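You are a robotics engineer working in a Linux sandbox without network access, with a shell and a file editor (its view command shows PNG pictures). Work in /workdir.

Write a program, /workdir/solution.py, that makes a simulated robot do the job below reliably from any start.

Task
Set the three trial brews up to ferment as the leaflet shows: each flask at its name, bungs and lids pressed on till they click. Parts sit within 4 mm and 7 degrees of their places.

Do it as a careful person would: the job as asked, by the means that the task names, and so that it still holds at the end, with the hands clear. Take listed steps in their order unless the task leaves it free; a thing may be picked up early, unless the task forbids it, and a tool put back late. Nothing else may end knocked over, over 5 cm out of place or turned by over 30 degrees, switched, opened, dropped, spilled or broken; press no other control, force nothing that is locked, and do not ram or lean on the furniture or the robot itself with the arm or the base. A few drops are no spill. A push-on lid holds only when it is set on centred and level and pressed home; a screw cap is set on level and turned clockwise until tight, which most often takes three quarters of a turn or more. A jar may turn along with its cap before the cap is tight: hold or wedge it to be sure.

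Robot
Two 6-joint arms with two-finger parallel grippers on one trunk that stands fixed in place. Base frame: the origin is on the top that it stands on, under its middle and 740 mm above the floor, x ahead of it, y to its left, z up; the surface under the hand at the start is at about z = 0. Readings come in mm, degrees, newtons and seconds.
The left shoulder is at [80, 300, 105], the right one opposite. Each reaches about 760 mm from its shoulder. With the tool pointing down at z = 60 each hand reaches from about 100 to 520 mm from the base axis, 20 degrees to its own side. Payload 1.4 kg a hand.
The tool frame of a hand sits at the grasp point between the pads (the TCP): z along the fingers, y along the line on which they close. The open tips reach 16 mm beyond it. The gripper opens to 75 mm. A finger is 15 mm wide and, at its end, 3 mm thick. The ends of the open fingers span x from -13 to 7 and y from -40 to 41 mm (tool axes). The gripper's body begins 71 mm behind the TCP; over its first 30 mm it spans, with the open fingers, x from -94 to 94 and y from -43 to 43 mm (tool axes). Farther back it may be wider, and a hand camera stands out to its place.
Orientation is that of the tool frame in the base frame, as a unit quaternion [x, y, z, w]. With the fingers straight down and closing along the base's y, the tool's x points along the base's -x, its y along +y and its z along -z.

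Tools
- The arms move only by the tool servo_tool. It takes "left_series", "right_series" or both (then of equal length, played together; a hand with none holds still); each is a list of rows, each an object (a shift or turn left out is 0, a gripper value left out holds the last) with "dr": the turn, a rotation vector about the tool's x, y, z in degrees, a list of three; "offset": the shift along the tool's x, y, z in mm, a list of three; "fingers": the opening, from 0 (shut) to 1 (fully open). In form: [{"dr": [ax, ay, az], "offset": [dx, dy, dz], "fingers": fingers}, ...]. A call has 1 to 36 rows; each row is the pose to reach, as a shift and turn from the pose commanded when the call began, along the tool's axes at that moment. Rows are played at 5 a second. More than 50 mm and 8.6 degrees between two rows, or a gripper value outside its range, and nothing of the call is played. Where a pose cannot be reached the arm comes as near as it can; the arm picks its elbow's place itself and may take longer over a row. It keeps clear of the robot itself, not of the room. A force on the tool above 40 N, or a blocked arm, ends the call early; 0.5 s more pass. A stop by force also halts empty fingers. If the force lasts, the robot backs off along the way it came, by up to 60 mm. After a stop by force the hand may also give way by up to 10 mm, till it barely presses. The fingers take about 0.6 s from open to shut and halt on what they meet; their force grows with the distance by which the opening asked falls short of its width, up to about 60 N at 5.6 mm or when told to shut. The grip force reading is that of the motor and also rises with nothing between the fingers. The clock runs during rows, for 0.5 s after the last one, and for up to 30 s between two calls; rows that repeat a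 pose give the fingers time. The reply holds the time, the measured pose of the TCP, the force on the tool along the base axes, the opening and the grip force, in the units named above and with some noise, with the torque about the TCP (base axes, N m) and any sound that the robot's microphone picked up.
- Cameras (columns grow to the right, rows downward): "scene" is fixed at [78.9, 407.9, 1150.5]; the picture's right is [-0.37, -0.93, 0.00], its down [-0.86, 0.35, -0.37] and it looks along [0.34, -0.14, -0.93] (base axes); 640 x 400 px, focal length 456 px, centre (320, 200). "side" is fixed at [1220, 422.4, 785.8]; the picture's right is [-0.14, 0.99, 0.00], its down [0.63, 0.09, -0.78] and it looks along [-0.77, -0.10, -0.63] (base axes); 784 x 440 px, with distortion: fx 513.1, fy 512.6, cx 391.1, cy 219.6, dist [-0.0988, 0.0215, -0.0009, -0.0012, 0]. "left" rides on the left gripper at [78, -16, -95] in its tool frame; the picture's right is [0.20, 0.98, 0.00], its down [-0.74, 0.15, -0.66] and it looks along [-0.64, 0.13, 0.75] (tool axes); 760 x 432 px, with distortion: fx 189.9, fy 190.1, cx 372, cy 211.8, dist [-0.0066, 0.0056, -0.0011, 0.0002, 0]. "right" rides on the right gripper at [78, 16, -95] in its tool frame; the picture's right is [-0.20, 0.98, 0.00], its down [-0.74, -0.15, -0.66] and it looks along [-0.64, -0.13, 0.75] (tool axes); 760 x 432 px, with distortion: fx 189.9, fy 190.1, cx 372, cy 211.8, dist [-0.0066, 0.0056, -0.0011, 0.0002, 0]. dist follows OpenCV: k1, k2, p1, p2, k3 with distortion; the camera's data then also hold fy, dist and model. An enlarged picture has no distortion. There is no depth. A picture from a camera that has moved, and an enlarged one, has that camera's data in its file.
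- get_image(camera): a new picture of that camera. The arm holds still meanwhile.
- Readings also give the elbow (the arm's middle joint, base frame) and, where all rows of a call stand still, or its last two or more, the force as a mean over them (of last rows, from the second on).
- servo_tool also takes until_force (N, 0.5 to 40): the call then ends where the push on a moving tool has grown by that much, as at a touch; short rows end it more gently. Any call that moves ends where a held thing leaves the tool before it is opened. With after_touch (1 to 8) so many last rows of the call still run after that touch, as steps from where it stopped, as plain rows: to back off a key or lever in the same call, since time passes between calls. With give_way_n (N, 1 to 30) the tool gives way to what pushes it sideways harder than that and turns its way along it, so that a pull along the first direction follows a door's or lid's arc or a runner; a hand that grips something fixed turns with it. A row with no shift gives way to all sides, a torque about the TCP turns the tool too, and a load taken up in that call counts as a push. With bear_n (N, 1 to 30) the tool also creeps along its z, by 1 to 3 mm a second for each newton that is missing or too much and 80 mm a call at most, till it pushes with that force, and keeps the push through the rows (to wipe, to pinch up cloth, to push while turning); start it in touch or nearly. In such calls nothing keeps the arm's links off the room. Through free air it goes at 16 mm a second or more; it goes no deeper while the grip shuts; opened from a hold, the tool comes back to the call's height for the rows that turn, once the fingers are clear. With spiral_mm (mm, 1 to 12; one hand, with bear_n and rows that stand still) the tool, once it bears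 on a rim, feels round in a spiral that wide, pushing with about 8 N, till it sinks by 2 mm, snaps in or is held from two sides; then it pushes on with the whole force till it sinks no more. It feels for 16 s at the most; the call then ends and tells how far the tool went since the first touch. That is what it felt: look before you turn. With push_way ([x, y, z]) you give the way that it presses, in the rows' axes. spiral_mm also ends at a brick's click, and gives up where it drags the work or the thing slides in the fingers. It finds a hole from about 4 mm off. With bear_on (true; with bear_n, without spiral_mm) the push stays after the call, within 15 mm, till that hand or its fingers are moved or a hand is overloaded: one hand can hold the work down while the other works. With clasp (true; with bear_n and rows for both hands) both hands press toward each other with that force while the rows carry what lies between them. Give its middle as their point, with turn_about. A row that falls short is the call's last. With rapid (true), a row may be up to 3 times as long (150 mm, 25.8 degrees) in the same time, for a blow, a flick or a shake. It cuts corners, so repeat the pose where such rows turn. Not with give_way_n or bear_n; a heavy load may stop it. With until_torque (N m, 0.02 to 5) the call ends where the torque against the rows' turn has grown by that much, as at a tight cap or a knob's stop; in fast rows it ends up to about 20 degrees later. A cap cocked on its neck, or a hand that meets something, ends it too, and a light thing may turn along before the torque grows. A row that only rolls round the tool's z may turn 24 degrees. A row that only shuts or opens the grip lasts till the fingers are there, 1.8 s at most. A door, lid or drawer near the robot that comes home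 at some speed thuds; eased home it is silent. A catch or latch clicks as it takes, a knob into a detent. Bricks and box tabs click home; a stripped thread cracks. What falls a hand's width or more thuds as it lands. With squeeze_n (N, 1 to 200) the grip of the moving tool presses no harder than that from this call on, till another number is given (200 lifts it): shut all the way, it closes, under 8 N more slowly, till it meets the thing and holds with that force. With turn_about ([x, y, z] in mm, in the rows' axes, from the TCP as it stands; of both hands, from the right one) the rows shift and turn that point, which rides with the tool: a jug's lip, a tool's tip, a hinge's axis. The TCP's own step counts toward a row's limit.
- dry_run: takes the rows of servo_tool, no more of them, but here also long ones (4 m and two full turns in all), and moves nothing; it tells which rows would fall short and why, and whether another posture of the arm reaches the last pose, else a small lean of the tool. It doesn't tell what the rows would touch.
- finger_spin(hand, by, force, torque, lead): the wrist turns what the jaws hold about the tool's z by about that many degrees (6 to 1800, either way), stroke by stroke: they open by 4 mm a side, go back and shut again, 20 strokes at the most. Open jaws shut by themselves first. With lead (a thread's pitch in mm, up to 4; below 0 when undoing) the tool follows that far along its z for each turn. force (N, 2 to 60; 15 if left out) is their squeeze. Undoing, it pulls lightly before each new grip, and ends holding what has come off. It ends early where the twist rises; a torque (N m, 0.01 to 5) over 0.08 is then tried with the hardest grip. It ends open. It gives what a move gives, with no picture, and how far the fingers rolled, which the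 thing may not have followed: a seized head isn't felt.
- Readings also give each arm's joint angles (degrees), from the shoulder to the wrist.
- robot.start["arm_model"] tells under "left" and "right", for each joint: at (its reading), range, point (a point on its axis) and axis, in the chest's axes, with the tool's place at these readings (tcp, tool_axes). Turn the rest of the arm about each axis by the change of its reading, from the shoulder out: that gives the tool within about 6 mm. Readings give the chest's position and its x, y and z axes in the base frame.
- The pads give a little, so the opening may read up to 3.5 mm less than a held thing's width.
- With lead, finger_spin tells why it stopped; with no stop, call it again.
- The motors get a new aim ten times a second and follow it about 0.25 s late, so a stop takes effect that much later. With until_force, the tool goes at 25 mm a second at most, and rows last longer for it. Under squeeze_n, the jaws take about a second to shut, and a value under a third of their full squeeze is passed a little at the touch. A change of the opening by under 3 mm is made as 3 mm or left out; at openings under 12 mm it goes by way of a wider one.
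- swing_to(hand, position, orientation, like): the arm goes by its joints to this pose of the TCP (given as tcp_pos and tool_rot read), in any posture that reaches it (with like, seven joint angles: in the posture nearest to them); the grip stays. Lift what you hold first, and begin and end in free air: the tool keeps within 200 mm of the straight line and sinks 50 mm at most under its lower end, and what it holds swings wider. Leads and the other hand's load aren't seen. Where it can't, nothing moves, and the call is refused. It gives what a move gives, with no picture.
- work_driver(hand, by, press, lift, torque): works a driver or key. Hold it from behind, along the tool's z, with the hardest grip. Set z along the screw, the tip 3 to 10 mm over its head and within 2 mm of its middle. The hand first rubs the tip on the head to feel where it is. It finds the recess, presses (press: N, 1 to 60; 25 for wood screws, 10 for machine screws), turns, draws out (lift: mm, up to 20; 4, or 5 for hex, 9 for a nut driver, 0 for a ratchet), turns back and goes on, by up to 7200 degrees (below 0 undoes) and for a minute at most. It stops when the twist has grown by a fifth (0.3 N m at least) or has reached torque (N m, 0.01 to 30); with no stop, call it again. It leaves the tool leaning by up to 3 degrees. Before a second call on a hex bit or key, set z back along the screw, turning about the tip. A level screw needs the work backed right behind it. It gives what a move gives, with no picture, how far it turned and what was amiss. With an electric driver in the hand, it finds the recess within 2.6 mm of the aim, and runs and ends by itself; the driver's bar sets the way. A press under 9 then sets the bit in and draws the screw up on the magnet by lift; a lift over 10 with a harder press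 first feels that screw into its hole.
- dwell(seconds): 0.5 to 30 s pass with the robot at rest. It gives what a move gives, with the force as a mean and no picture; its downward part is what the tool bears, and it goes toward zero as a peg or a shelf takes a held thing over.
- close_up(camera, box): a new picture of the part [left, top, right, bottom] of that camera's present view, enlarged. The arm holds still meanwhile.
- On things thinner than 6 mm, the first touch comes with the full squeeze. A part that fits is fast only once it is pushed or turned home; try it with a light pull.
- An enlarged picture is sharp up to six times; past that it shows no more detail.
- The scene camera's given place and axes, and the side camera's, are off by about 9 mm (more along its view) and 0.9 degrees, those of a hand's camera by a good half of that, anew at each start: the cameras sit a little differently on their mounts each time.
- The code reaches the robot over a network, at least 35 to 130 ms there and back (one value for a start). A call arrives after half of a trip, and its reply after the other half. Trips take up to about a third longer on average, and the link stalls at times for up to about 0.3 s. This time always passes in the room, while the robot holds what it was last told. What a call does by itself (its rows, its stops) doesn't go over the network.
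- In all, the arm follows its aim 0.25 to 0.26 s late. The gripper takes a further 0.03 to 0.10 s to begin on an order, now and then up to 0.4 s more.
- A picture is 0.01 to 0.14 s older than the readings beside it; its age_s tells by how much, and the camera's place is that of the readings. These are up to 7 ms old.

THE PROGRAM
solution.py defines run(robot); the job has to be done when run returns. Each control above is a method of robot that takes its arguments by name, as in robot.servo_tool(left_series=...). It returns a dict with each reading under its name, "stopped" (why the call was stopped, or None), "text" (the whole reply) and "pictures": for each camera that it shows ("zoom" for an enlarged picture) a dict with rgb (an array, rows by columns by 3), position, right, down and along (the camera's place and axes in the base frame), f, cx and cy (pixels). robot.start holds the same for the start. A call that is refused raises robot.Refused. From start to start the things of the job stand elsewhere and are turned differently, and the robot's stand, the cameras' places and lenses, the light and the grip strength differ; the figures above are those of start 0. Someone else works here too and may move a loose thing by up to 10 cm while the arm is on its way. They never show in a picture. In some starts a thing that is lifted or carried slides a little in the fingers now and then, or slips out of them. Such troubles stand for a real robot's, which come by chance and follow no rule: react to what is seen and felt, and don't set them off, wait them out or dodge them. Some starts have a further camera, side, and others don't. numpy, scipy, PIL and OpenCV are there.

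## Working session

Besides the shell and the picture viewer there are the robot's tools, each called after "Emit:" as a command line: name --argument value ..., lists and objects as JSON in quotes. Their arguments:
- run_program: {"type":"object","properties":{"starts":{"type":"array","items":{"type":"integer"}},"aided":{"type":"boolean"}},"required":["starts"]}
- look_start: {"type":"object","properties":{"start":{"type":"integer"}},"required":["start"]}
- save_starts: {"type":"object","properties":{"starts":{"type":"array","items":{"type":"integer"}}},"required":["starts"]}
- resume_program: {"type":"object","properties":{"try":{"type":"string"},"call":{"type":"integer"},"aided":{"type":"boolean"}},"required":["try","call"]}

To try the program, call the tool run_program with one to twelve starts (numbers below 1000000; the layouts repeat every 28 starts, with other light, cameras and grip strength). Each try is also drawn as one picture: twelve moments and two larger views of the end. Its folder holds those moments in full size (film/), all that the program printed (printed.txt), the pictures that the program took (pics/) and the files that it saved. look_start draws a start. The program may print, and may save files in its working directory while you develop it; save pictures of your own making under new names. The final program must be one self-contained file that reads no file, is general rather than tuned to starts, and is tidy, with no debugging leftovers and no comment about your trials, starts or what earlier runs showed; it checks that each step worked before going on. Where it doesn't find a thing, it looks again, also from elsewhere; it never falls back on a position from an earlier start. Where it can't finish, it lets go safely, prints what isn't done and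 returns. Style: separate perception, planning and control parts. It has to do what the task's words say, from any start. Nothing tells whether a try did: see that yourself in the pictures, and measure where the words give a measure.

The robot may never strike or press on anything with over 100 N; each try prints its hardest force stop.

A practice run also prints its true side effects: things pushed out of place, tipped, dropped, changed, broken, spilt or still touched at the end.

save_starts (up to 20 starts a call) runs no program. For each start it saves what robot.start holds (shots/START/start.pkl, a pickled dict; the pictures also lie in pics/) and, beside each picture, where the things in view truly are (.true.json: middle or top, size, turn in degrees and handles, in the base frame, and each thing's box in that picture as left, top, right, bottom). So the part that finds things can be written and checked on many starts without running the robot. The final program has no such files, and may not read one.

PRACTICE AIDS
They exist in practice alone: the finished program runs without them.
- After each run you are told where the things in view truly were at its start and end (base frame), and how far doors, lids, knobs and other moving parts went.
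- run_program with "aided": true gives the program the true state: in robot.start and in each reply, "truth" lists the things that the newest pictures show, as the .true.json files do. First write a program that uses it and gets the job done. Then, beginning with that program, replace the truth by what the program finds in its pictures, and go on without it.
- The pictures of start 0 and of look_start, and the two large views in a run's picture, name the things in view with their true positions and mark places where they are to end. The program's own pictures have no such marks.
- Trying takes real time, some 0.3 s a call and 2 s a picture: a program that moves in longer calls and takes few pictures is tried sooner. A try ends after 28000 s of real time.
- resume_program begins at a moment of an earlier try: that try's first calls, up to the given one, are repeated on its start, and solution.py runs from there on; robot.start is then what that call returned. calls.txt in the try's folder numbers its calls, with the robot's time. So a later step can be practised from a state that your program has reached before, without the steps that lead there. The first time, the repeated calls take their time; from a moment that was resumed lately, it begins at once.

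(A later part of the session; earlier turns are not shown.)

```bash
cd /workdir; cat src/g_plan.py src/h_grips.py
```

```text
# ======================================================================================
# PLANNING: clearance
# ======================================================================================

class Fence:
    """The area that the arms keep over: where things and robot stood at first, and some way round,
    but not behind the leaflet, where there may be a wall."""

    def __init__(self, world):
        feet = [hull.corners for hand in world.hands.values() for hull in foot_hulls(hand.kinematics)]
        points = np.concatenate(feet + [apply(thing.pose, thing.shape.corners) for thing in world.things])
        self.lines = lines = ConvexHull(points[:, :2]).equations
        allowance = 250.0
        if world.all("leaflet") and world.all("stand"):
            across = world.one("leaflet").pose[:2, 1]
            back = across * np.sign(across @ (world.one("leaflet").pose[:2, 3] - world.one("stand").pose[:2, 3]))
            allowance = np.where(lines[:, :2] @ back > 0.85, 25.0, allowance)
        self.normals, self.offsets = lines[:, :2], lines[:, 2] - allowance

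    def on_bench(self, points):
        """Whether there is surely bench under each point."""
        return (points[:, :2] @ self.lines[:, :2].T + self.lines[:, 2]).max(1) < -30

    def gaps(self, balls):
        return -((balls[..., :2] @ self.normals.T + self.offsets).max(-1) + balls[..., 3]).max(-1)


class Clearance:
    """How near an arm comes to everything else, for batches of tool poses."""

    FAR = 40.0
    FINGER_SKIN = [(s, hull.skin(14)) for s, hull in FINGER_HULLS]
    BODY_SKIN = GRIPPER_BODY.skin(28)

    def __init__(self, world, hand, opening, places=None, close=(), load=None):
        """places: poses that some things are to be taken at (None: gone); close: things that the
        fingertips, like the table, may come up to; load: points of a held thing in tool axes."""
        self.hand, self.fence, places = hand, world.fence, places or {}
        fingers = np.concatenate([points + (0, s * opening / 2, 0) for s, points in self.FINGER_SKIN])
        points = np.concatenate([fingers, self.BODY_SKIN] + ([] if load is None else [load]))
        self.tool = np.concatenate([np.c_[points, np.zeros(len(points))], camera_balls(hand.kinematics)])
        self.tips = np.zeros(len(self.tool) + len(LINK_BALLS), bool)
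        self.tips[:len(fingers)] = bool(close) & (fingers[:, 2] > -45)
        own, self.berth = np.arange(len(self.tips)) < len(self.tool), world.berth
        self.things, self.robot = [], [(hull, ~np.zeros_like(own)) for hull in MAST]
        for thing in world.things:
            pose = places.get(thing, thing.pose)
            if pose is not None and (thing in places or thing.parent is not hand):
                exposed = ~(self.tips & (thing in close))
                self.things += [(hull.moved(pose), exposed) for hull in thing.shape.hulls]
        for other in world.hands.values():
            exposed = own | (other is not hand)
            self.robot += [(hull, exposed) for hull in keep_out(other.kinematics)]
            if other is not hand:
                tool = np.concatenate([fingers, self.BODY_SKIN, camera_balls(other.kinematics)[:, :3]])
                self.robot.append((Hull(apply(other.pose, tool)), exposed))
                self.other_balls = other.balls(other.posture)

    def gaps(self, postures, room_too=True):
        """The least gap to the robot itself and, if wanted, to the room."""
        poses, links = self.hand.misplacement @ self.hand.kinematics.forward(postures), self.hand.balls(postures)
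        tool = np.einsum("nij,mj->nmi", poses[:, :3, :3], self.tool[:, :3]) + poses[:, None, :3, 3]
        tool = np.concatenate([tool, np.broadcast_to(self.tool[:, 3:], tool.shape[:2] + (1,))], -1)
        balls = np.concatenate([tool, links], 1)
        sparse = balls[:, np.r_[0:len(self.tool):6, len(self.tool) - 6:balls.shape[1]]]
        gaps = [self._hull_gaps(balls, self.robot) - self.berth,
                self._ball_gaps(sparse[:, :-len(LINK_BALLS)], links[:, :5]) - 10 - self.berth,
                self._ball_gaps(sparse, self.other_balls[None]) - 25 - self.berth]
        if room_too:
            gaps += [self._hull_gaps(balls, self.things), (balls[:, ~self.tips, 2] - balls[:, ~self.tips, 3]).min(1)]
            gaps += [self.fence.gaps(sparse)] if self.fence else []
        return np.min(gaps, axis=0)

    def _hull_gaps(self, balls, obstacles):
        centres, radii = balls[..., :3], balls[..., 3]
        gaps = np.full(radii.shape, self.FAR)
        for hull, exposed in obstacles:
            low, high = hull.corners.min(0), hull.corners.max(0)
            near = exposed & (np.maximum(low - centres, centres - high).max(-1) < radii + self.FAR)
            if near.any():
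                gaps[near] = np.minimum(gaps[near], hull.distance(centres[near]) - radii[near])
        return gaps.min(1)

    @staticmethod
    def _ball_gaps(some, others):
        apart = np.linalg.norm(some[:, :, None, :3] - others[:, None, :, :3], axis=-1)
        return (apart - some[:, :, None, 3] - others[:, None, :, 3]).min((1, 2))

    def judge(self, poses, push=0.0):
        """The gap and the joints' room at each pose; both are below 0 where it can't be reached.

        push: a downward force for which the motors must be able to aim ahead.
        """
        postures = self.hand.posture_for(poses)
        gaps, room = np.full(len(poses), -1.0), self.hand.room(postures)
        reached = np.flatnonzero(room > 0)
        for batch in (reached[k:k + 200] for k in range(0, len(reached), 200)):
            gaps[batch] = self.gaps(postures[batch])
            if push:
                aims = np.array([q + self.hand.kinematics.lag_for(q, -push * UP) for q in postures[batch]])
                room[batch] = np.minimum(room[batch], self.hand.room(aims) + 2 * DEG)
                gaps[batch] = np.minimum(gaps[batch], self.gaps(aims, room_too=False))
        return gaps, room


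# ======================================================================================
# PLANNING: ways through the air
# ======================================================================================

class Router:
    """Finds a way for a tool that stays about as level as it is at the way's ends.

    A stance is (bearing, radius, height, heading less bearing, pitch, bank), seen from the arm's foot.
    """

    SCALE = np.array([400.0, 1, 1, 220, 220, 220])
    GAP = 22.0

    def __init__(self, clearance, rng, sway):
        """sway: how far the pitch may stray on the way."""
        self.clearance, self.rng, self.sway = clearance, rng, sway
        self.foot = clearance.hand.kinematics.base

    def stance(self, pose):
        x, y, z = pose[:3, 3] - self.foot
        bearing, (heading, pitch, bank) = np.arctan2(y, x), tool_angles(pose)
        return np.array([bearing, np.hypot(x, y), z, wrap(heading - bearing), pitch, bank])

    def poses(self, stances):
        bearing, radius, height, swing, pitch, bank = stances.T
        positions = np.c_[radius * np.cos(bearing), radius * np.sin(bearing), height] + self.foot
        return frame(positions, tool_rotation(bearing + swing, pitch, bank))

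    def line(self, start, end, step):
        count = int(np.linalg.norm((end - start) * self.SCALE) / step) + 1
        return start + np.linspace(0, 1, count + 1)[:, None] * (end - start)

    def free(self, stances):
        """Near the way's ends, no more gap and room are asked for than the ends have."""
        gaps, room = self.clearance.judge(self.poses(stances))
        away = np.linalg.norm((stances[:, None] - self.ends) * self.SCALE, axis=-1)
        wanted_gap = np.minimum((self.end_gaps - 1.5 + 0.15 * away).min(1), self.gap)
        wanted_room = np.minimum((self.end_room - DEG + 0.02 * DEG * away).min(1), 3 * DEG)
        return (gaps >= wanted_gap) & (room >= wanted_room)

    def passable(self, start, end):
        return self.free(self.line(start, end, 14)).all()

    def way(self, start, end):
        """The corners of a free way between two poses, as stances."""
        self.ends = np.array([self.stance(start), self.stance(end)])
        self.end_gaps, self.end_room = self.clearance.judge(self.poses(self.ends))
        for self.gap, count in ((self.GAP, 300), (self.GAP, 900), (0.5 * self.GAP, 1200)):
            if self.passable(*self.ends):
                return self.ends
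            corners = self._search(np.vstack([self.ends, self._samples(count)]))
            if corners is not None:
                return self._straighten(corners)
        raise Failure("there is no free way for the arm")

    def _samples(self, count):
        share = np.clip(self.rng.uniform(-0.35, 1.35, (3 * count, 1)), 0, 1)
        scatter = self.rng.standard_normal((3 * count, 6)) * self.rng.uniform(0.1, 1, (3 * count, 1))
        stances = self.ends[0] + share * (self.ends[1] - self.ends[0]) + scatter * (0.35, 130, 0, 0.4, 0.35, 0)
        stances[:, 2] += np.abs(scatter[:, 2]) * 170
        stances[:, 4] = np.clip(stances[:, 4], self.ends[:, 4].min() - self.sway, self.ends[:, 4].max() + self.sway)
        stances = stances[self.clearance.hand.room(self.clearance.hand.posture_for(self.poses(stances))) > 0][:count]
        return stances[self.free(stances)]

    def _search(self, nodes):
        """The shortest and lowest way over a graph whose edges are tested only when they are wanted."""
        scaled = nodes * self.SCALE
        lengths = np.linalg.norm(scaled[:, None] - scaled, axis=-1)
        linked = lengths <= np.sort(lengths, axis=1)[:, [min(14, len(nodes) - 1)]]
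        linked[:2] |= lengths[:2] < 200
        costs = lengths * (1 + (nodes[:, None, 2] + nodes[:, 2]) / 600) * (linked | linked.T)
        passed = set()
        for _ in range(250):
            before = dijkstra(costs, indices=1, return_predecessors=True)[1]
            if before[0] < 0:
                return None
            route = [0]
            while route[-1] != 1:
                route.append(before[route[-1]])
            for a, b in itertools.pairwise(route):
                if (a, b) not in passed and not self.passable(nodes[a], nodes[b]):
                    costs[a, b] = costs[b, a] = 0
                    break
                passed.add((a, b))
            else:
                return nodes[route]
        return None

    def _straighten(self, corners):
        kept = [0]
        while kept[-1] < len(corners) - 1:
            kept.append(next(k for k in range(len(corners) - 1, kept[-1], -1)
                             if k == kept[-1] + 1 or self.passable(corners[kept[-1]], corners[k])))
        return corners[kept]


# ======================================================================================
# PLANNING: where things go, and how they are gripped on the way there
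# ======================================================================================

HEADINGS = np.arange(48) * 7.5 * DEG


class Hold:
    """How a round thing is held. Its tools are poses in the thing's axes; those of a row differ only
    by a turn about the thing's axis, so the thing can be taken with one and left with another."""

    def __init__(self, height, depth, width, squeeze, weight=0.0):
        """height: of the point on its axis that lies depth beyond the TCP; squeeze and weight in N."""
        self.height, self.depth, self.width, self.squeeze, self.weight = height, depth, width, squeeze, weight
        self.opening = min(width + 26, OPEN)

    def tools(self):
        rotations = tool_rotation(HEADINGS, np.arange(15, 101, 5)[:, None] * DEG)
        return frame(self.height * UP - self.depth * rotations[..., 2], rotations)

    def tools_like(self, tool):
        return upright((0, 0, 0), HEADINGS)[None] @ tool


class TubeHold(Hold):
    """The tube is held across its level part, where it can't swing round."""

    def tools(self):
        angles = itertools.product((0, 180), range(-15, 61, 5), range(-75, 76, 5))
        rotations = tool_rotation(*(np.array(list(angles)).T * DEG))
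        return frame((TUBE_SPAN / 2, 0, self.height) - self.depth * rotations[..., 2], rotations)[:, None]

    def tools_like(self, tool):
        return tool[None, None]


HOLDS = {
    **{name: Hold(143, 0, 36, 50, weight=5.6) for name in BREWS},
    "water": Hold(108, 0, 52, 40, weight=2.0),
    "bung": Hold(30.5, 6, 38, 45),
    "cup": Hold(62, 0, 34, 20),
    "float": Hold(28, 6, 21, 20),
    "lid": Hold(14.5, 6, 42.6, 35),
    "tube": TubeHold(161, 4, 9.6, 35),
}


class Seat:
    """A place for a thing, in the axes of its base (None is the bench). Heights count from that place."""

    def __init__(self, base, position, yaw=0.0, mouth=0.0, rest=0.0, press=0.0, sure=0.0, play=3.0):
        """mouth: the height at which the thing begins to go in; rest: the height down to which it is carried;
        press: about the force in N at which it clicks; sure: the share of that from which a thing that looks
        to be down truly is; play: how far it can sit off centre."""
        self.base, self.local = base, upright(position, yaw)
        self.bases = [base] if base else []
        self.tips = np.zeros((1, 3))          # the points of the thing that have to meet an opening
        self.mouth, self.rest, self.press, self.sure, self.play = mouth, rest, press, sure, play
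        self.drop = 0.0 if press else rest
        self.hover = mouth + (18.0 if base else 30.0)

    @property
    def pose(self):
        return self.local if self.base is None else self.base.pose @ self.local

    def aimed(self, shift):
        """The same seat, moved by a shift in the base's axes."""
        seat = copy.copy(self)
        seat.local = shifted(self.local, shift if self.base is None else shift @ self.base.pose[:3, :3])
        return seat

    def offsets(self, thing):
        """Where the thing's tips are, counted from where they are to be."""
        return apply(inverse(self.pose) @ thing.pose, self.tips) - self.tips

    def height(self, thing):
        return self.offsets(thing)[0, 2]

    def holds(self, thing):
        """Whether the thing sits here, as nearly as a camera can tell."""
        x, y, z = self.offsets(thing)[0]
        return np.hypot(x, y) < self.play + 3.5 and abs(z) < 3 and tilt_of(thing.pose) < 6 * DEG


class TubeSeat(Seat):
    """The tube's long leg goes into the jar's lid, and then its short leg into a bung."""

    COLLAR = np.array([TUBE_SPAN, 0, 116])

    def __init__(self, bung, jar):
        super().__init__(bung, (0, 0, bung.shape.height), mouth=64, play=0.5)
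        self.jar, self.bases = jar, [bung, jar]
        self.tips = np.array([(TUBE_SPAN, 0, 96), (0, 0, 0)])

    @property
    def pose(self):
        mouth = super().pose[:3, 3]
        x, y, _ = mouth - apply(self.jar.pose, self.jar.shape.height * UP)
        return upright(mouth, np.arctan2(y, x)) @ frame(-self.COLLAR)


def well_seat(stand, name):
    return Seat(stand, WELLS[name], mouth=STAND_TOP - WELLS[name][2], play=2.0)


def bung_seat(flask):
    return Seat(flask, (0, 0, 139), mouth=16, rest=12, press=28, play=0.5)


def cup_seat(bung):
    return Seat(bung, (0, 0, 6), mouth=22, play=0.4)


def float_seat(cup):
    return Seat(cup, FLOAT_SEAT, mouth=49, rest=37)


def lid_seat(cup):
    return Seat(cup, (0, 0, 76), mouth=8, rest=1, press=21, sure=1.1, play=0.5)


def present_seat(thing):
    """Where a thing stands now: on the bench, or as deep in something as its kind goes."""
    if thing.parent is None:
        return Seat(None, thing.local[:3, 3], play=10)
    return Seat(thing.parent, thing.local[:3, 3], yaw_of(thing.local), mouth=65 if thing.kind == "tube" else 22)


class Grip:
    """A pose of the tool in a thing's axes, its heading in the base's, and the shift from there to free air."""

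    def __init__(self, thing, tool, heading, away):
        self.thing, self.tool, self.heading, self.away = thing, tool, heading, away

    def at(self, place, twist=0.0):
        """The tool's pose with the thing at some place. How a round thing is turned doesn't count."""
        tool = inverse(self.thing.local) if self.thing.held else self.tool
        turned = 0 if self.thing.kind == "tube" else self.heading + twist - tool_angles(place @ tool)[0]
        return place @ upright((0, 0, 0), turned) @ tool

    def over(self, seat, height, twist=0.0):
        return self.at(seat.pose @ frame(height * UP), twist)


class GripTable:
    """Grips of one hand on a thing at some pose, scored from 0 to 1; below 0 where they can't be had."""

    LEAST_GAP, LEAST_ROOM = 5.0, 2.5 * DEG

    def __init__(self, world, hand, thing, tools, pose, rise, close=(), push=0.0):
        """rise: how far the thing must go straight up from there; close: what the fingertips may come up
        to; push: the force with which the thing is pressed down."""
        hold, poses = HOLDS[thing.kind], pose @ tools
        heading, _, bank = tool_angles(poses)
        self.tools, self.heading = tools, heading
        x, y, _ = pose[:3, 3] - hand.kinematics.base
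        standing = Clearance(world, hand, hold.opening, {thing: pose}, (thing, *close))
        lifted = Clearance(world, hand, hold.width, {thing: None}, close)
        merit = self._merit(lifted, shifted(poses, (rise + 6) * UP), np.abs(wrap(heading - np.arctan2(y, x))) < 135 * DEG)
        merit = np.minimum(merit, self._merit(standing, poses, merit >= 0, push))
        plane = turn(2, heading) @ turn(0, bank)
        aways = np.array([-46 * poses[..., :3, 2], plane @ (-5, 0, 45), plane @ (-55, 0, 8)])
        merits = np.array([self._merit(standing, shifted(poses, away), merit >= 0) - 0.02 * k
                           for k, away in enumerate(aways[:1] if thing.kind == "tube" else aways)])
        self.away = np.take_along_axis(aways, merits.argmax(0)[None, ..., None], 0)[0]
        merit = np.minimum(merit, merits.max(0))
        swing, roll = np.abs(np.nan_to_num(hand.posture_for(poses)[..., 4:])).transpose(2, 0, 1)
        lean = np.arccos(np.clip(-poses[..., 2, 2], -1, 1))
        comfort = 1 - 0.15 * swing - 0.1 * roll - 0.3 * np.abs(lean - 35 * DEG)
        self.score = np.where(merit >= 0, (0.2 + 0.8 * merit) * comfort, -1)

    def _merit(self, clearance, poses, wanted, push=0.0):
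        merit = np.full(wanted.shape, -1.0)
        gaps, room = clearance.judge(poses[wanted], push)
        merit[wanted] = np.minimum(np.minimum((gaps - self.LEAST_GAP) / 15, (room - self.LEAST_ROOM) / (7 * DEG)), 1)
        return merit

    def best(self, thing, row=0, steps=0):
        """The best grip of a row, or the one that is so many steps round from it."""
        index = row, (self.score[row].argmax() + steps) % self.score.shape[1]
        return Grip(thing, self.tools[index], self.heading[index], self.away[index])

    def sweep(self, thing):
        """Grips that turn a held thing from the best one through a quarter turn, as far as there is room."""
        free = np.roll(self.score[0], -self.score[0].argmax()) >= 0
        left, right = (np.argmin(np.r_[side[:9], False]) // 3 for side in (free[1:], free[:0:-1]))
        left = min(left, max(1, 3 - right))
        steps = [*range(left + 1), *range(left - 1, -min(right, 3 - left) - 1, -1)]
        return [self.best(thing, steps=3 * step) for step in steps]


class Transfer:
    """The best grip for one hand to take a thing, such that it can also set it on a seat."""

    def __init__(self, hand, thing, seat, taking, leaving):
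        self.hand, self.thing, self.seat = hand, thing, seat
        worse, better = np.sort([taking.score.max(1), leaving.score.max(1)], axis=0)
        scores = worse + 0.2 * worse.clip(0) * better
        self.score, self.grip = scores.max(), taking.best(thing, scores.argmax())


class Planner:
    """Chooses hands and grips, and places on the bench for a change of grip."""

    GOOD = 0.35
    REACH = 380.0          # from an arm's foot to where it works best

    def __init__(self, world):
        self.world = world

    def taking(self, hand, thing, pose=None):
        pose = thing.pose if pose is None else pose
        return GripTable(self.world, hand, thing, HOLDS[thing.kind].tools(), pose, present_seat(thing).hover)

    def leaving(self, hand, thing, seat):
        hold = HOLDS[thing.kind]
        tools = hold.tools_like(inverse(thing.local)) if thing.parent is hand else hold.tools()
        return GripTable(self.world, hand, thing, tools, shifted(seat.pose, seat.drop * UP), seat.hover - seat.drop,
                         seat.bases[:1], seat.press)

    def direct(self, things, seat):
        """The best transfer of any of these like things to a seat; None if there is none."""
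        transfers = []
        for hand in self.world.hands.values():
            leaving = self.leaving(hand, things[0], seat)
            if leaving.score.max() >= 0:
                transfers += [Transfer(hand, thing, seat, self.taking(hand, thing), leaving) for thing in things]
            if any(transfer.score > self.GOOD for transfer in transfers):
                break
        return max((t for t in transfers if t.score >= 0), key=lambda transfer: transfer.score, default=None)

    def bench_seats(self, thing, hands):
        """Free places on the bench for a thing, those first that suit these hands best."""
        if thing.kind in ("cup", "tube"):
            return []
        spots = np.array(list(itertools.product(range(100, 750, 45), range(-450, 750, 45), [2.0])))
        hulls = MAST + [hull for hand in self.world.hands.values() for hull in keep_out(hand.kinematics)]
        hulls += [hull for other in self.world.things if not other.held for hull in other.hulls()]
        gaps = np.min([hull.distance(spots) for hull in hulls], axis=0) - np.abs(thing.shape.corners[:, :2]).max()
        strain = np.max([np.abs(np.linalg.norm(spots - hand.kinematics.base, axis=1) - self.REACH)
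                         for hand in hands], axis=0) + 2 * np.maximum(70 - gaps, 0)
        free = self.world.fence.on_bench(spots) & (gaps > 25)
        return [Seat(None, (*spots[k, :2], 0), play=10) for k in np.argsort(strain) if free[k]]

    def ferry(self, thing, seat):
        """The best transfer to a place on the bench from which the thing can go on to its seat."""
        hands, best, best_score = self.world.hands.values(), None, 0.0
        takings = {hand: self.taking(hand, thing) for hand in hands}
        leavings = {hand: self.leaving(hand, thing, seat) for hand in hands}
        for giver, taker in itertools.product(hands, hands):
            if takings[giver].score.max() < 0 or leavings[taker].score.max() < 0:
                continue
            for via in self.bench_seats(thing, (giver, taker))[:12]:
                first = Transfer(giver, thing, via, takings[giver], self.leaving(giver, thing, via))
                if first.score > best_score:
                    second = Transfer(taker, thing, seat, self.taking(taker, thing, via.pose), leavings[taker])
                    if min(first.score, second.score) > best_score:
                        best, best_score = first, min(first.score, second.score)
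                if best_score > self.GOOD:
                    return best
        return best
```

```bash
cd /workdir; cat src/i_control.py src/j_handle.py
```

```text
# ======================================================================================
# CONTROL: moving a soft arm exactly
# ======================================================================================

class Stopped(Failure):
    """The robot ended a move early."""


class Arm:
    """Drives one arm. Goals are true poses; the commands lead them by what friction and load take away."""

    ROW_SHIFT, ROW_TURN, ROWS = 50.0, 8.6 * DEG, 36
    MOST_LEAD = 9.5 * DEG          # a large joint that trails its command by more counts as blocked
    READING_WEIGHTS = 1 / np.array([0.1, 0.1, 0.1, 0.001, 0.001, 0.001]) ** 2

    def __init__(self, link, world, side):
        self.link, self.world, self.side = link, world, side
        self.hand = world.hands[side]
        self.kinematics = self.hand.kinematics
        self.push = np.zeros(3)          # the force that the tool is to exert
        self.bias = np.zeros(6)          # what the last approaches fell short by
        self.in_step = False             # whether the commanded pose is known exactly
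        self._read(link.start)
        self.hand.command = self.hand.read

    def _read(self, reply):
        """The joint angles are coarse; the tool's pose sharpens them."""
        posture = self.kinematics.from_reading(reply[self.side + "_joint angles"])
        tool, jacobian = self.kinematics.forward(posture), self.kinematics.jacobian(posture)
        turned = Rotation.from_quat(reply[self.side + "_tool_rot"]) * Rotation.from_matrix(tool[:3, :3].T)
        miss = np.r_[reply[self.side + "_tcp_pos"] - tool[:3, 3], turned.as_rotvec()]
        weighted = jacobian.T * self.READING_WEIGHTS
        step = np.linalg.solve(weighted @ jacobian + np.eye(6) / (0.04 * DEG) ** 2, weighted @ miss)
        self.world.set_posture(self.hand, posture + step)
        self.hand.opening, self.grip_force = reply[self.side + "_width"], reply[self.side + "_finger_force"]

    def synchronise(self):
        """Makes the robot's commanded pose, from which rows are counted, a known one. Needs free air."""
        if self.in_step:
            return
        posture = self._commands([self.hand.posture], [np.zeros(6)])[0]
        tool = self.kinematics.forward(posture)
        self._read(self.link.call("swing_to", hand=self.side, position=tool[:3, 3].tolist(),
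                                  orientation=Rotation.from_matrix(tool[:3, :3]).as_quat().tolist(),
                                  like=self.kinematics.to_reading(posture)))
        self.hand.command, self.in_step = posture, True

    def _commands(self, postures, ways):
        """What to command to have true postures, with the joints moving the given ways (-1 to 1)."""
        commands = []
        for posture, way in zip(postures, ways):
            lag = self.kinematics.lag_for(posture, self.push)
            lag += way * self.kinematics.friction(posture, lag) + self.bias
            commands.append(posture - self.hand.departure(posture - self.hand.errors[0], lag) + lag)
        return np.clip(commands, self.kinematics.low + 0.3 * DEG, self.kinematics.high - 0.3 * DEG)

    def _row_lengths(self, postures):
        """The steps between postures, as shares of the longest row."""
        tools = self.kinematics.forward(postures)
        shifts = np.linalg.norm(np.diff(tools[:, :3, 3], axis=0), axis=1)
        turns = Rotation.from_matrix(tools[:-1, :3, :3].transpose(0, 2, 1) @ tools[1:, :3, :3]).magnitude()
        return np.maximum(shifts / self.ROW_SHIFT, turns / self.ROW_TURN)

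    def _play(self, commands, fingers=None, **options):
        path = np.vstack([self.hand.command, commands])
        path = np.concatenate([np.linspace(a, b, int(length / 0.9) + 2)[1:]
                               for (a, b), length in zip(itertools.pairwise(path), self._row_lengths(path))])
        for batch in np.array_split(path, 1 + (len(path) - 1) // self.ROWS):
            twists = [frame_to_twist(inverse(self.kinematics.forward(self.hand.command)) @ tool)
                      for tool in self.kinematics.forward(batch)]
            rows = [{"offset": twist[:3].tolist(), "dr": np.degrees(twist[3:]).tolist()} for twist in twists]
            if fingers is not None:
                rows = [{**row, "fingers": fingers} for row in rows]
            reply = self.link.call("servo_tool", **{self.side + "_series": rows}, **options)
            self.hand.command = batch[-1]
            self._read(reply)
            if reply["stopped"]:
                self.hand.command, self.bias, self.in_step = self.hand.read, np.zeros(6), False
                raise Stopped(reply["stopped"])
            short = re.search(r"out of reach\D*(\d+)(.*)", reply["text"])
            if short:
                self.hand.command, self.bias, self.in_step = batch[int(short[1]) - 1], np.zeros(6), False
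                self.world.berth = min(self.world.berth + 6 * ("meet" in short[2]), 18)
                raise Stopped(short[0])

    def _postures(self, poses):
        postures = self.hand.posture_for(poses)
        if np.any(self.hand.room(postures) < -2 * DEG):
            raise Failure("the arm can't reach there")
        return postures

    def follow_postures(self, postures, pace):
        """Goes from where the arm is through true postures, easing in and out. pace: share of the longest row."""
        postures = np.vstack([self.hand.posture, postures])
        along = np.r_[0, np.cumsum(self._row_lengths(postures) + 1e-9)]
        count = int(along[-1] / pace) + 5
        steps = np.minimum(np.minimum(np.arange(count) + 1, count - 0.5 - np.arange(count)), 4)
        marks = np.cumsum(steps) * along[-1] / steps.sum()
        rows, before = (np.array([np.interp(at, along, joint) for joint in postures.T]).T for at in (marks, marks - 0.2))
        self._play(self._commands(rows, np.tanh((rows - before) / (0.15 * DEG))))

    def follow(self, poses, pace):
        self.bias = np.zeros(6)
        self.follow_postures(self._postures(poses), pace)

    def glide(self, goal, pace=0.15):
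        """Goes straight to a pose."""
        start = self.hand.pose
        twist = frame_to_twist(inverse(start) @ goal)
        shares = np.linspace(0, 1, int(np.linalg.norm(twist[:3]) / 8) + 2)[1:]
        self.follow_postures(self._postures(np.array([start @ twist_to_frame(s * twist) for s in shares])), pace)

    def rise(self, height):
        """Goes straight up to a height, leaning the tool out as far as the wrist needs."""
        start, postures = self.hand.pose, []
        leaned = frame(start[:3, 3], start[:3, :3] @ turn(1, -np.arange(60) * DEG))
        for lift in np.arange(5, height - start[2, 3], 5):
            choices = self.hand.posture_for(shifted(leaned, lift * UP))
            postures += list(choices[self.hand.room(choices) > 3 * DEG][:1])
        if postures:
            self.follow_postures(postures, 0.4)

    def come_in(self, goal, start):
        """Backs off and brings every joint up to its goal from one side, so that friction acts as foreseen."""
        end, begin = self._postures(np.array([goal, start]))
        way = np.where(np.abs(end - begin) > 0.2 * DEG, np.sign(end - begin), 1)
        run = way * np.maximum(np.abs(end - begin), 0.7 * DEG)
        postures = end - run * np.array([1, 1, 0.75, 0.5, 0.3, 0.15, 0.05, 0])[:, None]
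        self._play(self._commands(postures, [np.sign(postures[0] - self.hand.posture)] * 2 + [way] * 6))
        self.bias += 0.6 * np.clip(end - self.hand.posture, -1.5 * DEG, 1.5 * DEG)

    def bear(self, push, goal=None, rows=3):
        """Changes the force that the tool exerts, while it stays where it is or at a goal.

        The force grows over several calls, lest the robot take the arm for blocked.
        """
        posture = self.hand.posture if goal is None else self._postures(goal)
        self.push = push / max(np.abs(self.kinematics.lag_for(posture, push)[:3]).max() / self.MOST_LEAD, 1)
        command = self._commands([posture], [np.zeros(6)])[0]
        self.world.shake(self.hand)
        lead_before, lead = self._row_lengths(np.array([self.hand.command, self.hand.read, command]))
        for aim in np.linspace(self.hand.command, command, max(int((lead - lead_before) / 0.95), 0) + 2)[1:]:
            self._play(np.vstack([np.linspace(self.hand.command, aim, rows + 1)[1:], aim]))

    def _at_rest(self, rows):
        """Rows that keep the arm where it is, even when the gripper shakes its friction loose."""
        self.bias = np.zeros(6)
        return self._commands([self.hand.posture] * rows, np.zeros((rows, 6)))

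    def open(self, width):
        for _ in range(3):
            if abs(width - self.hand.opening) > 3:
                self._play(self._at_rest(5), fingers=float(np.clip(width / OPEN, 0, 1)))

    def shut(self, squeeze):
        for _ in range(3):
            self._play(self._at_rest(10), fingers=0.0, squeeze_n=squeeze)
            if self.grip_force > 0.5 * squeeze:
                return


# ======================================================================================
# CONTROL: taking, placing and pressing, guided by the cameras
# ======================================================================================

class Lost(Failure):
    """A thing isn't where it was thought to be."""

    def __init__(self, thing):
        super().__init__(f"the {thing.kind} isn't where it was")
        self.thing = thing


class Handler:
    """Handles things with one arm."""

    # Pushes, as shares of the force that clicks, with twists in degrees: to get a thing in, and home.
    EASING = [(0.3, 0), (0.4, 4), (0.45, -4)]
    PRESSING = [(0.4, 0), (0.7, 0), (0.95, 0), (1, 5), (1.05, -5), (1.1, 6), (1.1, -6),
                (0.4, 0), (0.9, 0), (1.1, 6), (1.15, -6), (1.18, 7)]
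    AIMS = (0, 1.5, -1.5, 0, 3, -3)
    SEEN_NEARER = {"bung": 1.0}          # how much nearer than its opening the hand's camera sees a centred thing
    SLIPPED = spread(8, 12)

    def __init__(self, arm, finder, planner):
        self.arm, self.finder, self.planner = arm, finder, planner
        self.eyes, self.world, self.hand = finder.eyes, arm.world, arm.hand
        self.camera = self.eyes.cameras[arm.side]
        self.refuge = None          # while the hand is among things: a pose in free air straight behind it
        self.origin = None          # the seat that the held thing came from
        self.clicks = 0             # how many had been heard when it was taken

    @property
    def load(self):
        return self.world.carried(self.hand)

    # ---------------------------------------------------------------- looking

    def look_about(self, camera):
        """Calibrates by the things in view, and sees to it that none of them has been moved."""
        picture = self.eyes.take(camera)
        seen = self.eyes.look_round(camera, picture)
        for thing in self.finder.strayed(camera, picture):
            if thing not in seen and not self.eyes.look(camera, [thing]):
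                was = thing.pose
                if self.finder.find_again(thing, self.eyes.overhead) and np.abs(thing.pose - was)[:2, 3].max() > 8:
                    raise Failure(f"the {thing.kind} has been moved")

    def watch(self, *bodies):
        """Measures bodies with the hand's camera, or else with another."""
        for camera in (self.camera, *self.eyes.fixed):
            seen = self.eyes.look(camera, bodies)
            bodies = [body for body in bodies if body not in seen]
        for body in bodies:
            if not (body.held and self.eyes.look(self.camera, [body], self.SLIPPED)):
                raise Lost(body)

    # ---------------------------------------------------------------- through the air

    def withdraw(self):
        if self.refuge is not None:
            self.arm.bias = np.zeros(6)
            self.arm.glide(self.refuge)
            self.refuge = None
        self.arm.synchronise()

    def _router(self):
        load = None if self.load is None else apply(self.load.local, self.load.shape.skin)
        sway = 0 if self.load is not None and self.load.kind in VESSELS else 25 * DEG
        return Router(Clearance(self.world, self.hand, self.hand.opening, load=load), self.eyes.rng, sway)

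    def travel(self, goal, short=0):
        """Goes through free air to a goal, or stops short of it by so many steps."""
        self.withdraw()
        router = self._router()
        corners = router.way(self.hand.pose, goal)
        stances = np.concatenate([router.line(a, b, 8)[1:] for a, b in itertools.pairwise(corners)])
        if len(stances) > 1.5 * short:
            self.arm.follow(router.poses(stances[:len(stances) - short]), 0.7 if router.sway else 0.45)

    def approach(self, goal):
        """Goes to where a function says, asking it again after a look from near by."""
        self.look_about(self.eyes.overhead)
        self.travel(goal(), short=10)
        self.look_about(self.camera)
        self.travel(goal())
        self.look_about(self.camera)

    def park(self, bearing):
        """Draws the hand in, high up, as near to a bearing (counted outwards) as there is room."""
        self.withdraw()
        router = self._router()
        pitch, bank = (42 * DEG, 0) if self.load is None else tool_angles(self.hand.pose)[1:]
        stances = np.array([(self.hand.kinematics.sign * (bearing + change * DEG), radius, height, 0, pitch, bank)
                            for change in sorted(range(-120, 121, 10), key=abs)
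                            for radius, height in ((220, 310), (320, 330), (400, 330), (400, 260))])
        poses = router.poses(stances)
        gaps, room = router.clearance.judge(poses)
        free = poses[(gaps > 30) & (room > 4 * DEG)]
        if not len(free):
            raise Failure("there is no room to park the arm")
        if np.linalg.norm((free[0] - self.hand.pose)[:3, 3]) > 25:
            self.travel(free[0])

    # ---------------------------------------------------------------- taking

    def take(self, thing, grip):
        hold = HOLDS[thing.kind]
        self.withdraw()
        self.arm.open(hold.opening)
        self.approach(lambda: shifted(grip.at(thing.pose), grip.away))
        self.watch(thing)
        self.refuge = self.hand.pose
        self.arm.glide(shifted(grip.at(thing.pose), 0.35 * grip.away))
        for allowed in (2, 2, 2.5, 3, 4):
            goal = grip.at(thing.pose)
            self.arm.come_in(goal, shifted(goal, 0.25 * grip.away))
            self.watch(thing)
            if np.linalg.norm((grip.at(thing.pose) - self.hand.pose)[:3, 3]) < allowed:
                return self._lift(thing, hold)
        raise Failure(f"the hand doesn't get to the {thing.kind}")

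    def _lift(self, thing, hold):
        self.origin, self.clicks = present_seat(thing), self.arm.link.clicks
        self.arm.shut(hold.squeeze)
        self.world.attach(thing, self.hand)
        self.world.loosen(thing, spread((1.5, 1.5, 0.7), (1, 1, 3)))
        if not self.has_hold() or not self.eyes.look(self.camera, [thing]):
            self.world.attach(thing, self.origin.base)
            self.arm.open(hold.opening)
            raise Lost(thing)
        self.refuge = shifted(self.hand.pose, self.origin.hover * UP)
        self.arm.push = hold.weight * UP
        self.withdraw()
        self.watch(thing)

    def has_hold(self):
        width = HOLDS[self.load.kind].width
        return 0.7 * width - 3 < self.hand.opening < width + 4

    # ---------------------------------------------------------------- placing

    def put(self, seat):
        """Sets the held thing on a seat, lets go, and makes sure that it sits there."""
        thing = self.load
        grips = self.planner.leaving(self.hand, thing, seat)
        if grips.score.max() < 0:
            raise Failure(f"the {thing.kind} can't be set down as it is held")
        grip, fast = grips.best(thing), not seat.press
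        self.approach(lambda: grip.over(seat, seat.hover + 4))
        aimed = self._enter(seat, grip)
        if seat.press:
            grip, fast = self._fasten(aimed, grips.sweep(thing))
        self._let_go(seat, grip)
        self.watch(*seat.bases, *[thing] * (thing.kind != "float" or seat.base is None))
        if not (fast and seat.holds(thing)):
            raise Failure(f"the {thing.kind} doesn't sit as it should")
        self.world.settle(thing, seat)

    def _enter(self, seat, grip):
        """Gets the thing into its opening, trying nearer and farther, which a camera tells worst. Gives the aim."""
        thing, ahead = self.load, turn(2, grip.heading)[:, 0]
        for camera in self.eyes.fixed:
            self.eyes.look(camera, [*seat.bases, thing])
        for shift in self.AIMS:
            aimed = seat.aimed((shift - self.SEEN_NEARER.get(thing.kind, 0)) * ahead)
            self.watch(*seat.bases, thing)
            self._align(aimed, grip)
            self.refuge = grip.over(seat, seat.hover + 4)
            if self._lower(aimed, grip):
                return aimed
            self._relieve()
            self.withdraw()
        raise Failure(f"the {thing.kind} catches on the way in")

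    def _align(self, seat, grip):
        """Brings the thing's tips to rest just above their openings."""
        thing, margin = self.load, 14.0
        for allowed in (0.7, 0.7, 0.8, 0.9, 1.1, 1.3, 1.6, 2.0):
            height = seat.mouth + margin
            self.arm.come_in(grip.over(seat, height), grip.over(seat, height + 10))
            self.watch(*seat.bases, thing)
            margin = min(6 + abs(seat.height(thing) - height), 14)
            if margin < 8.5 and np.linalg.norm(seat.offsets(thing)[:, :2], axis=1).max() < allowed + 0.2 * seat.play:
                return
        raise Failure(f"the {thing.kind} doesn't come to rest over its place")

    def _lower(self, seat, grip):
        """Tells whether the thing went in."""
        thing = self.load
        top = seat.height(thing)
        for height in np.linspace(top, seat.rest, int((top - seat.rest) / 12) + 2)[1:]:
            self.arm.glide(grip.over(seat, height), 0.08)
            self.eyes.look(self.camera, [*seat.bases, thing])
            if seat.height(thing) > height + 5:
                return False
        if not seat.rest:
            self.arm.bear(-2 * UP, rows=4)
        return not seat.press or any(self._push(seat, grip, share, twist) or seat.height(thing) < 0.6 * seat.mouth
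                                     for share, twist in self.EASING)

    def _push(self, seat, grip, share, twist):
        """Presses on the thing, keeping it centred and level. Tells whether it has clicked."""
        thing, self.arm.bias = self.load, np.zeros(6)
        if self.arm.link.clicks == self.clicks:
            with contextlib.suppress(Stopped):
                self.arm.bear(-share * seat.press * UP, grip.over(seat, max(seat.height(thing), 0), twist * DEG))
            self.eyes.look(self.camera, [*seat.bases, thing])
        return self.arm.link.clicks > self.clicks

    def _fasten(self, seat, grips):
        """Presses till it clicks. A thing may not take hold as it is turned, so each of the grips is tried.

        Gives the last grip, and whether it clicked.
        """
        thing, tried = self.load, []
        for grip in grips:
            if tried:
                self._relieve()
                self.arm.glide(grip.over(seat, seat.height(thing) + 2.5), 0.25)
                self.refuge = grip.over(seat, seat.hover + 4)
                self.eyes.look(self.camera, [*seat.bases, thing])
            for share, twist in self.PRESSING * (grip.heading not in tried):
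                if self._push(seat, grip, share, twist):
                    return grip, True
                if seat.height(thing) < 1.5 and share >= seat.sure:
                    break
            tried.append(grip.heading)
        return grip, False

    def _relieve(self):
        if self.arm.push[2] < 0:
            self.arm.bear(0 * UP, rows=4)

    def _let_go(self, seat, grip):
        thing = self.load
        self.arm.bear(0 * UP, rows=5)
        self.arm.open(HOLDS[thing.kind].opening)
        self.world.attach(thing, seat.base)
        self.world.reset(thing, shifted(thing.local, -seat.height(thing) * UP), seat.base, spread(2, 2))
        self.refuge = shifted(self.hand.pose, grip.away)
        self.withdraw()

    def put_aside(self):
        """Sets the held thing back where it came from, or else on the bench."""
        for seat in [self.origin] + self.planner.bench_seats(self.load, [self.hand])[:20]:
            if self.planner.leaving(self.hand, self.load, seat).score.max() >= 0:
                return self.put(seat)
        raise Failure(f"there is no place to set the {self.load.kind} down")

    def notice_drop(self):
        """If the fingers have lost what they held, it is taken to be on the bench below; gives it."""
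        thing = self.load
        if thing is None or self.has_hold():
            return None
        self.world.reset(thing, upright(thing.pose[:3, 3] * (1, 1, 0)), None, Finder.ON_BENCH)
        self.arm.push = np.zeros(3)
        return thing
```

```bash
cd /workdir; cat src/k_task.py src/d_world.py
```

```text
# ======================================================================================
# TASK
# ======================================================================================

AIRLOCKED = ("plum", "cider")
# The leaflet's steps in their order. Each is a list of (kind of thing, brew that it is for), in any order.
LEAFLET = [[(name, name) for name in VESSELS[::-1]],
           [("bung", name) for name in BREWS[::-1]],
           *([(kind, name) for name in AIRLOCKED] for kind in ("cup", "float", "lid")),
           [("tube", "ginger")]]
LOOKOUT = np.array([0, -20, -10, -12, 0, 0]) * DEG
# Bearings of the left and the right arm, counted outwards, for looking past them and with them.
BEARINGS = np.array([(70, -30), (-30, 30), (25, 0), (110, 70)]) * DEG
PARKED = 70 * DEG


class Job:
    TRIES = 6

    def __init__(self, robot):
        self.link, self.world = Link(robot), World()
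        arms = [Arm(self.link, self.world, side) for side in self.world.hands]
        self.eyes = Eyes(self.link, self.world)
        self.finder, self.planner = Finder(self.eyes), Planner(self.world)
        self.handlers = {arm.hand: Handler(arm, self.finder, self.planner) for arm in arms}
        self.placed = {}

    # ---------------------------------------------------------------- finding

    def wake(self):
        """Raises the arms over everything that may stand on the bench, and sets the cameras up."""
        for camera in self.eyes.fixed:
            self.eyes.balance_colours(camera, self.eyes.take(camera))
        for hand, handler in self.handlers.items():
            handler.arm.synchronise()
            handler.arm.open(OPEN)
            handler.arm.rise(225)
            handler.arm.follow_postures(np.linspace(hand.posture, LOOKOUT + hand.posture * np.eye(6)[0], 20), 0.6)
            self.eyes.balance_colours(handler.camera, self.eyes.take(handler.camera))
            self.eyes.find_fingers(handler.camera)

    def lookouts(self):
        """Yields with the arms turned one way after another."""
        for bearings in BEARINGS:
            for handler, bearing in zip(self.handlers.values(), bearings):
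                handler.park(bearing)
            yield

    def survey(self):
        def search(cameras):
            for camera in cameras:
                if self.finder.missing():
                    self.finder.search(camera)
            self.world.fence = Fence(self.world)

        search([self.eyes.overhead])
        for count, _ in enumerate(self.lookouts(), 1):
            search([self.eyes.overhead])
            for handler in self.handlers.values():
                self.eyes.look_round(handler.camera, self.eyes.take(handler.camera))
            if count >= 3 and not self.finder.missing():
                return
        for _ in self.lookouts():
            search(self.eyes.cameras.values())
            if not self.finder.missing():
                return
        raise Failure("not found: " + ", ".join(self.finder.missing()))

    def find(self, thing):
        """Finds a thing that has left its place, or what it stands on."""
        for _ in itertools.chain([None], self.lookouts()):
            if any(self.finder.find_again(thing.root, camera) for camera in self.eyes.cameras.values()):
                return
        raise Failure(f"the {thing.root.kind} can't be found")

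    # ---------------------------------------------------------------- placing

    def seat(self, kind, name):
        if kind in VESSELS:
            return well_seat(self.world.one("stand"), name)
        if kind == "bung":
            return bung_seat(self.placed[name, name])
        if kind == "cup":
            return cup_seat(self.placed["bung", name])
        if kind == "tube":
            return TubeSeat(self.placed["bung", name], self.placed["water", "water"])
        return (float_seat if kind == "float" else lid_seat)(self.placed["cup", name])

    def spare(self, kind):
        return [thing for thing in self.world.all(kind) if thing not in self.placed.values()]

    def choose(self, targets):
        """A target and a transfer to it; else a transfer that brings a thing nearer, and no target."""
        for target in targets:
            transfer = self.planner.direct(self.spare(target[0]), self.seat(*target))
            if transfer:
                return target, transfer
        for target in targets:
            for thing in self.spare(target[0]):
                transfer = self.planner.ferry(thing, self.seat(*target))
                if transfer:
                    return None, transfer
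        raise Failure(f"no arm can bring the {targets[0][0]} to its place")

    def place(self, targets):
        """Fills one of the targets, or gets nearer to that."""
        target, transfer = self.choose(targets)
        handler = self.handlers[transfer.hand]
        for other in self.handlers.values():
            if other is not handler:
                other.park(PARKED)
        self.insist(handler, lambda: handler.load or handler.take(transfer.thing, transfer.grip))
        self.insist(handler, lambda: handler.put(transfer.seat))
        if target:
            self.check_float(handler, transfer.thing)
            self.placed[target] = transfer.thing

    def insist(self, handler, action):
        """Does something, and again after a failure as long as the hand keeps its hold."""
        for _ in range(2):
            try:
                return action()
            except Failure as failure:
                if handler.load is None or not handler.has_hold():
                    raise
                self.recover(failure)
        return action()

    def check_float(self, handler, thing):
        """A float is hidden in its cup, but for a look from above."""
        if thing.kind == "float":
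            for bearing in BEARINGS[:, 0]:
                handler.park(bearing)
                seen = self.eyes.sees_float(self.eyes.overhead, thing.parent)
                if seen:
                    return
                if seen is not None:
                    raise Failure("the float isn't in its cup")

    def recover(self, failure):
        lost = [failure.thing] if isinstance(failure, Lost) else []
        for handler in self.handlers.values():
            lost.append(handler.notice_drop())
            handler.withdraw()
        for thing in dict.fromkeys(lost):
            if thing is not None and not thing.held:
                self.find(thing)

    def empty_hands(self):
        for handler in self.handlers.values():
            if handler.load is not None:
                handler.put_aside()

    def step(self, targets):
        """Does one step of the leaflet."""
        for _ in range(self.TRIES + len(targets)):
            try:
                self.empty_hands()
                self.place([target for target in targets if target not in self.placed])
            except Failure as failure:
                self.recover(failure)
            if all(target in self.placed for target in targets):
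                return
        raise Failure("too many tries")

    def work(self):
        if not self.world.things:
            self.wake()
            self.survey()
        for targets in LEAFLET:
            if any(target not in self.placed for target in targets):
                self.step(targets)
        for handler in self.handlers.values():
            handler.park(PARKED)


def run(robot):
    Job(robot).work()
# ======================================================================================
# PERCEPTION: what is known about arms, cameras and things, and how well
# ======================================================================================

def spread(shift, angle_deg):
    """Six standard deviations of a pose; each argument is one number or three."""
    return np.r_[np.broadcast_to(shift, 3), np.broadcast_to(angle_deg, 3) * DEG]


class Body:
    """A thing or a camera, with its pose in the axes of its parent (None is the base)."""

    def __init__(self, kind, local, parent=None):
        self.kind, self.local, self.parent = kind, local, parent
        self.shape = SHAPES.get(kind)
        self.block = None

    @property
    def pose(self):
        return self.local if self.parent is None else self.parent.pose @ self.local

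    @property
    def held(self):
        return isinstance(self.parent, Hand)

    @property
    def root(self):
        """The thing at the bottom of the stack that it is in."""
        return self.parent.root if isinstance(self.parent, Body) else self

    @property
    def slack(self):
        """How far it may shift between two looks: it slides in a grip, on the bench, or wobbles in a seat."""
        if self.held:
            return spread(3, 5)
        return spread((3, 3, 0.1), (0.1, 0.1, 1)) if self.parent is None else spread((1.5, 1.5, 0.5), 1.5)

    @property
    def looks(self):
        """The shapes that it may have now: a rubber bung gives in a grip."""
        share = (self.parent.opening + 1.2) / self.shape.size if self.kind == "bung" and self.held else 1
        return [self.shape] + [Squashed(self.shape, self.local[1, :3], max(share, 0.8))] * bool(share < 0.97)

    def hulls(self):
        pose = self.pose
        return [hull.moved(pose) for hull in self.shape.hulls]

    def jacobian(self, size):
        """How the errors in the filter move this body, in its own axes."""
        out = np.zeros((6, size))
        if self.parent is not None:
            out += adjoint(inverse(self.local)) @ self.parent.jacobian(size)
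        out[:, self.block] += np.eye(6)
        return out

    def correct(self, step):
        self.local = self.local @ twist_to_frame(step)


class Hand:
    """Where a tool truly is. The arm's foot is a little off, and each joint departs from its reading
    by an offset, by flex and play that follow the motor's torque, and by a wobble."""

    DOUBT = np.array([[0.1, 1, 1, 3, 1.5, 1.5], [0.02, 0.02, 0.02, 0.3, 0.5, 0.5], [0.15, 0.12, 0.12, 0.25, 0.15, 0.15],
                      [0.06, 0.04, 0.04, 0.08, 0.1, 0.1]]) * DEG
    USUAL = np.array([[0] * 6, [-0.02, -0.02, -0.02, -0.3, -0.5, -0.5], [-0.14, -0.14, -0.14, -0.1, -0.05, -0.05],
                      [0] * 6]) * DEG
    shape = None

    def __init__(self, side):
        self.side, self.kinematics = side, Kinematics(side)
        self.foot = Body("foot", frame(self.kinematics.base))
        self.errors = self.USUAL.copy()
        self.read, self.command = np.zeros(6), np.zeros(6)
        self.opening = OPEN
        self.block = None

    def causes(self, read, lag):
        stiffness = self.kinematics.STIFFNESS
        torque = stiffness * lag - self.kinematics.gravity_torque(read)
        return np.array([np.ones(6), torque, np.tanh(torque / (0.1 * DEG * stiffness)), np.ones(6)])

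    def departure(self, read, lag):
        """The true joint angles less the read ones, with the motors aiming lag ahead."""
        return (self.causes(read, lag) * self.errors).sum(0)

    @property
    def misplacement(self):
        return self.foot.pose @ frame(-self.kinematics.base)

    @property
    def posture(self):
        return self.read + self.departure(self.read, self.command - self.read)

    @property
    def pose(self):
        return self.misplacement @ self.kinematics.forward(self.posture)

    def posture_for(self, poses):
        return self.kinematics.inverse(inverse(self.misplacement) @ poses)

    def room(self, postures):
        """How far the joints are from their limits, truly and as read."""
        return np.minimum(self.kinematics.room(postures), self.kinematics.room(postures - self.errors[0]))

    def balls(self, postures):
        balls = link_balls(self.kinematics, postures)
        balls[..., :3] = apply(self.misplacement, balls[..., :3])
        return balls

    def jacobian(self, size):
        posture = self.posture
        tool = self.kinematics.forward(posture)
        own_axes = np.kron(np.eye(2), tool[:3, :3].T) @ self.kinematics.jacobian(posture)
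        out = adjoint(inverse(tool) @ frame(self.kinematics.base)) @ self.foot.jacobian(size)
        out[:, self.block] = np.hstack([own_axes * cause for cause in self.causes(self.read, self.command - self.read)])
        return out

    def correct(self, step):
        self.errors += step.reshape(self.errors.shape)


class World:
    """A Kalman filter over all bodies and hands."""

    def __init__(self):
        self.covariance = np.zeros((0, 0))
        self.members, self.things = [], []
        self.fence, self.berth = None, 0.0          # berth: a further margin that the robot wants round itself
        self.hands = {side: self.add(Hand(side), Hand.DOUBT.ravel()) for side in ("left", "right")}
        for hand in self.hands.values():
            self.add(hand.foot, spread((12, 12, 6), (1, 1, 1.5)))

    def add(self, member, sigmas):
        size = len(self.covariance)
        member.block = slice(size, size + len(sigmas))
        self.covariance = np.pad(self.covariance, (0, len(sigmas)))
        self.members.append(member)
        self.loosen(member, sigmas)
        return member

    def all(self, *kinds):
        return [thing for thing in self.things if thing.kind in kinds]

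    def one(self, kind):
        return self.all(kind)[0]

    def carried(self, hand):
        return next((thing for thing in self.things if thing.parent is hand), None)

    def loosen(self, member, sigmas):
        self.covariance[member.block, member.block] += np.diag(np.square(sigmas))

    def shake(self, hand):
        """The joints may have settled otherwise in their play."""
        self.loosen(hand, np.r_[np.zeros(18), np.full(6, 0.15 * DEG)])

    def reset(self, body, local, parent, sigmas):
        """Forgets where a body was."""
        body.local, body.parent = local, parent
        self.covariance[body.block, :] = self.covariance[:, body.block] = 0
        self.loosen(body, sigmas)

    def relation(self, body, reference):
        """The body's pose in the axes of reference, and how the filter's errors move it."""
        size = len(self.covariance)
        if reference is None:
            return body.pose, body.jacobian(size)
        pose = inverse(reference.pose) @ body.pose
        return pose, body.jacobian(size) - adjoint(inverse(pose)) @ reference.jacobian(size)

    def doubt(self, body, reference):
        """The covariance of the body's pose relative to reference, in the body's axes."""
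        jacobian = self.relation(body, reference)[1]
        return jacobian @ self.covariance @ jacobian.T

    def attach(self, body, parent):
        """From now on the body moves with parent."""
        change = np.eye(len(self.covariance))
        body.local, change[body.block] = self.relation(body, parent)
        body.parent = parent
        self.covariance = change @ self.covariance @ change.T

    def set_posture(self, hand, read):
        """Takes a new reading; the wobble is forgotten as far as the joints have moved."""
        travel = np.abs(read - hand.read)
        keep = np.exp(-(travel + 0.3 * travel.max()) / (5 * DEG))
        rows = np.arange(hand.block.stop - 6, hand.block.stop)
        hand.read = read
        hand.errors[-1] *= keep
        self.covariance[rows, :] *= keep[:, None]
        self.covariance[:, rows] *= keep
        self.covariance[rows, rows] += (1 - keep ** 2) * Hand.DOUBT[-1] ** 2

    def observe(self, body, reference, pose, information, twist=np.zeros(6), limit=np.inf):
        """Takes in that the body lies at pose (moved by twist) in the axes of reference.

        Refuses, and gives False, if that is more than limit standard deviations from what is known.
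        """
        values, vectors = np.linalg.eigh((information + information.T) / 2)
        whiten = (vectors * np.sqrt(np.maximum(values, 0))).T
        total = np.zeros(len(self.covariance))
        for turn_number in range(3):
            believed, jacobian = self.relation(body, reference)
            miss = whiten @ (twist - frame_to_twist(inverse(pose) @ believed))
            effect = whiten @ jacobian
            weight = np.linalg.inv(effect @ self.covariance @ effect.T + np.eye(6))
            if turn_number == 0 and miss @ weight @ miss > limit ** 2:
                return False
            gain = self.covariance @ effect.T @ weight
            step = gain @ (miss + effect @ total) - total
            total += step
            for member in self.members:
                member.correct(step[member.block])
        self.covariance -= gain @ effect @ self.covariance
        self.covariance = (self.covariance + self.covariance.T) / 2
        return True

    def settle(self, thing, seat):
        """Takes in that a thing sits on a seat."""
        place = seat.pose if seat.base is None else inverse(seat.base.pose) @ seat.pose
        sigmas = spread((seat.play, seat.play, 0.3), (0.4, 0.4, 60))
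        self.observe(thing, seat.base, upright(place[:3, 3], yaw_of(thing.local)), np.diag(sigmas ** -2))
```

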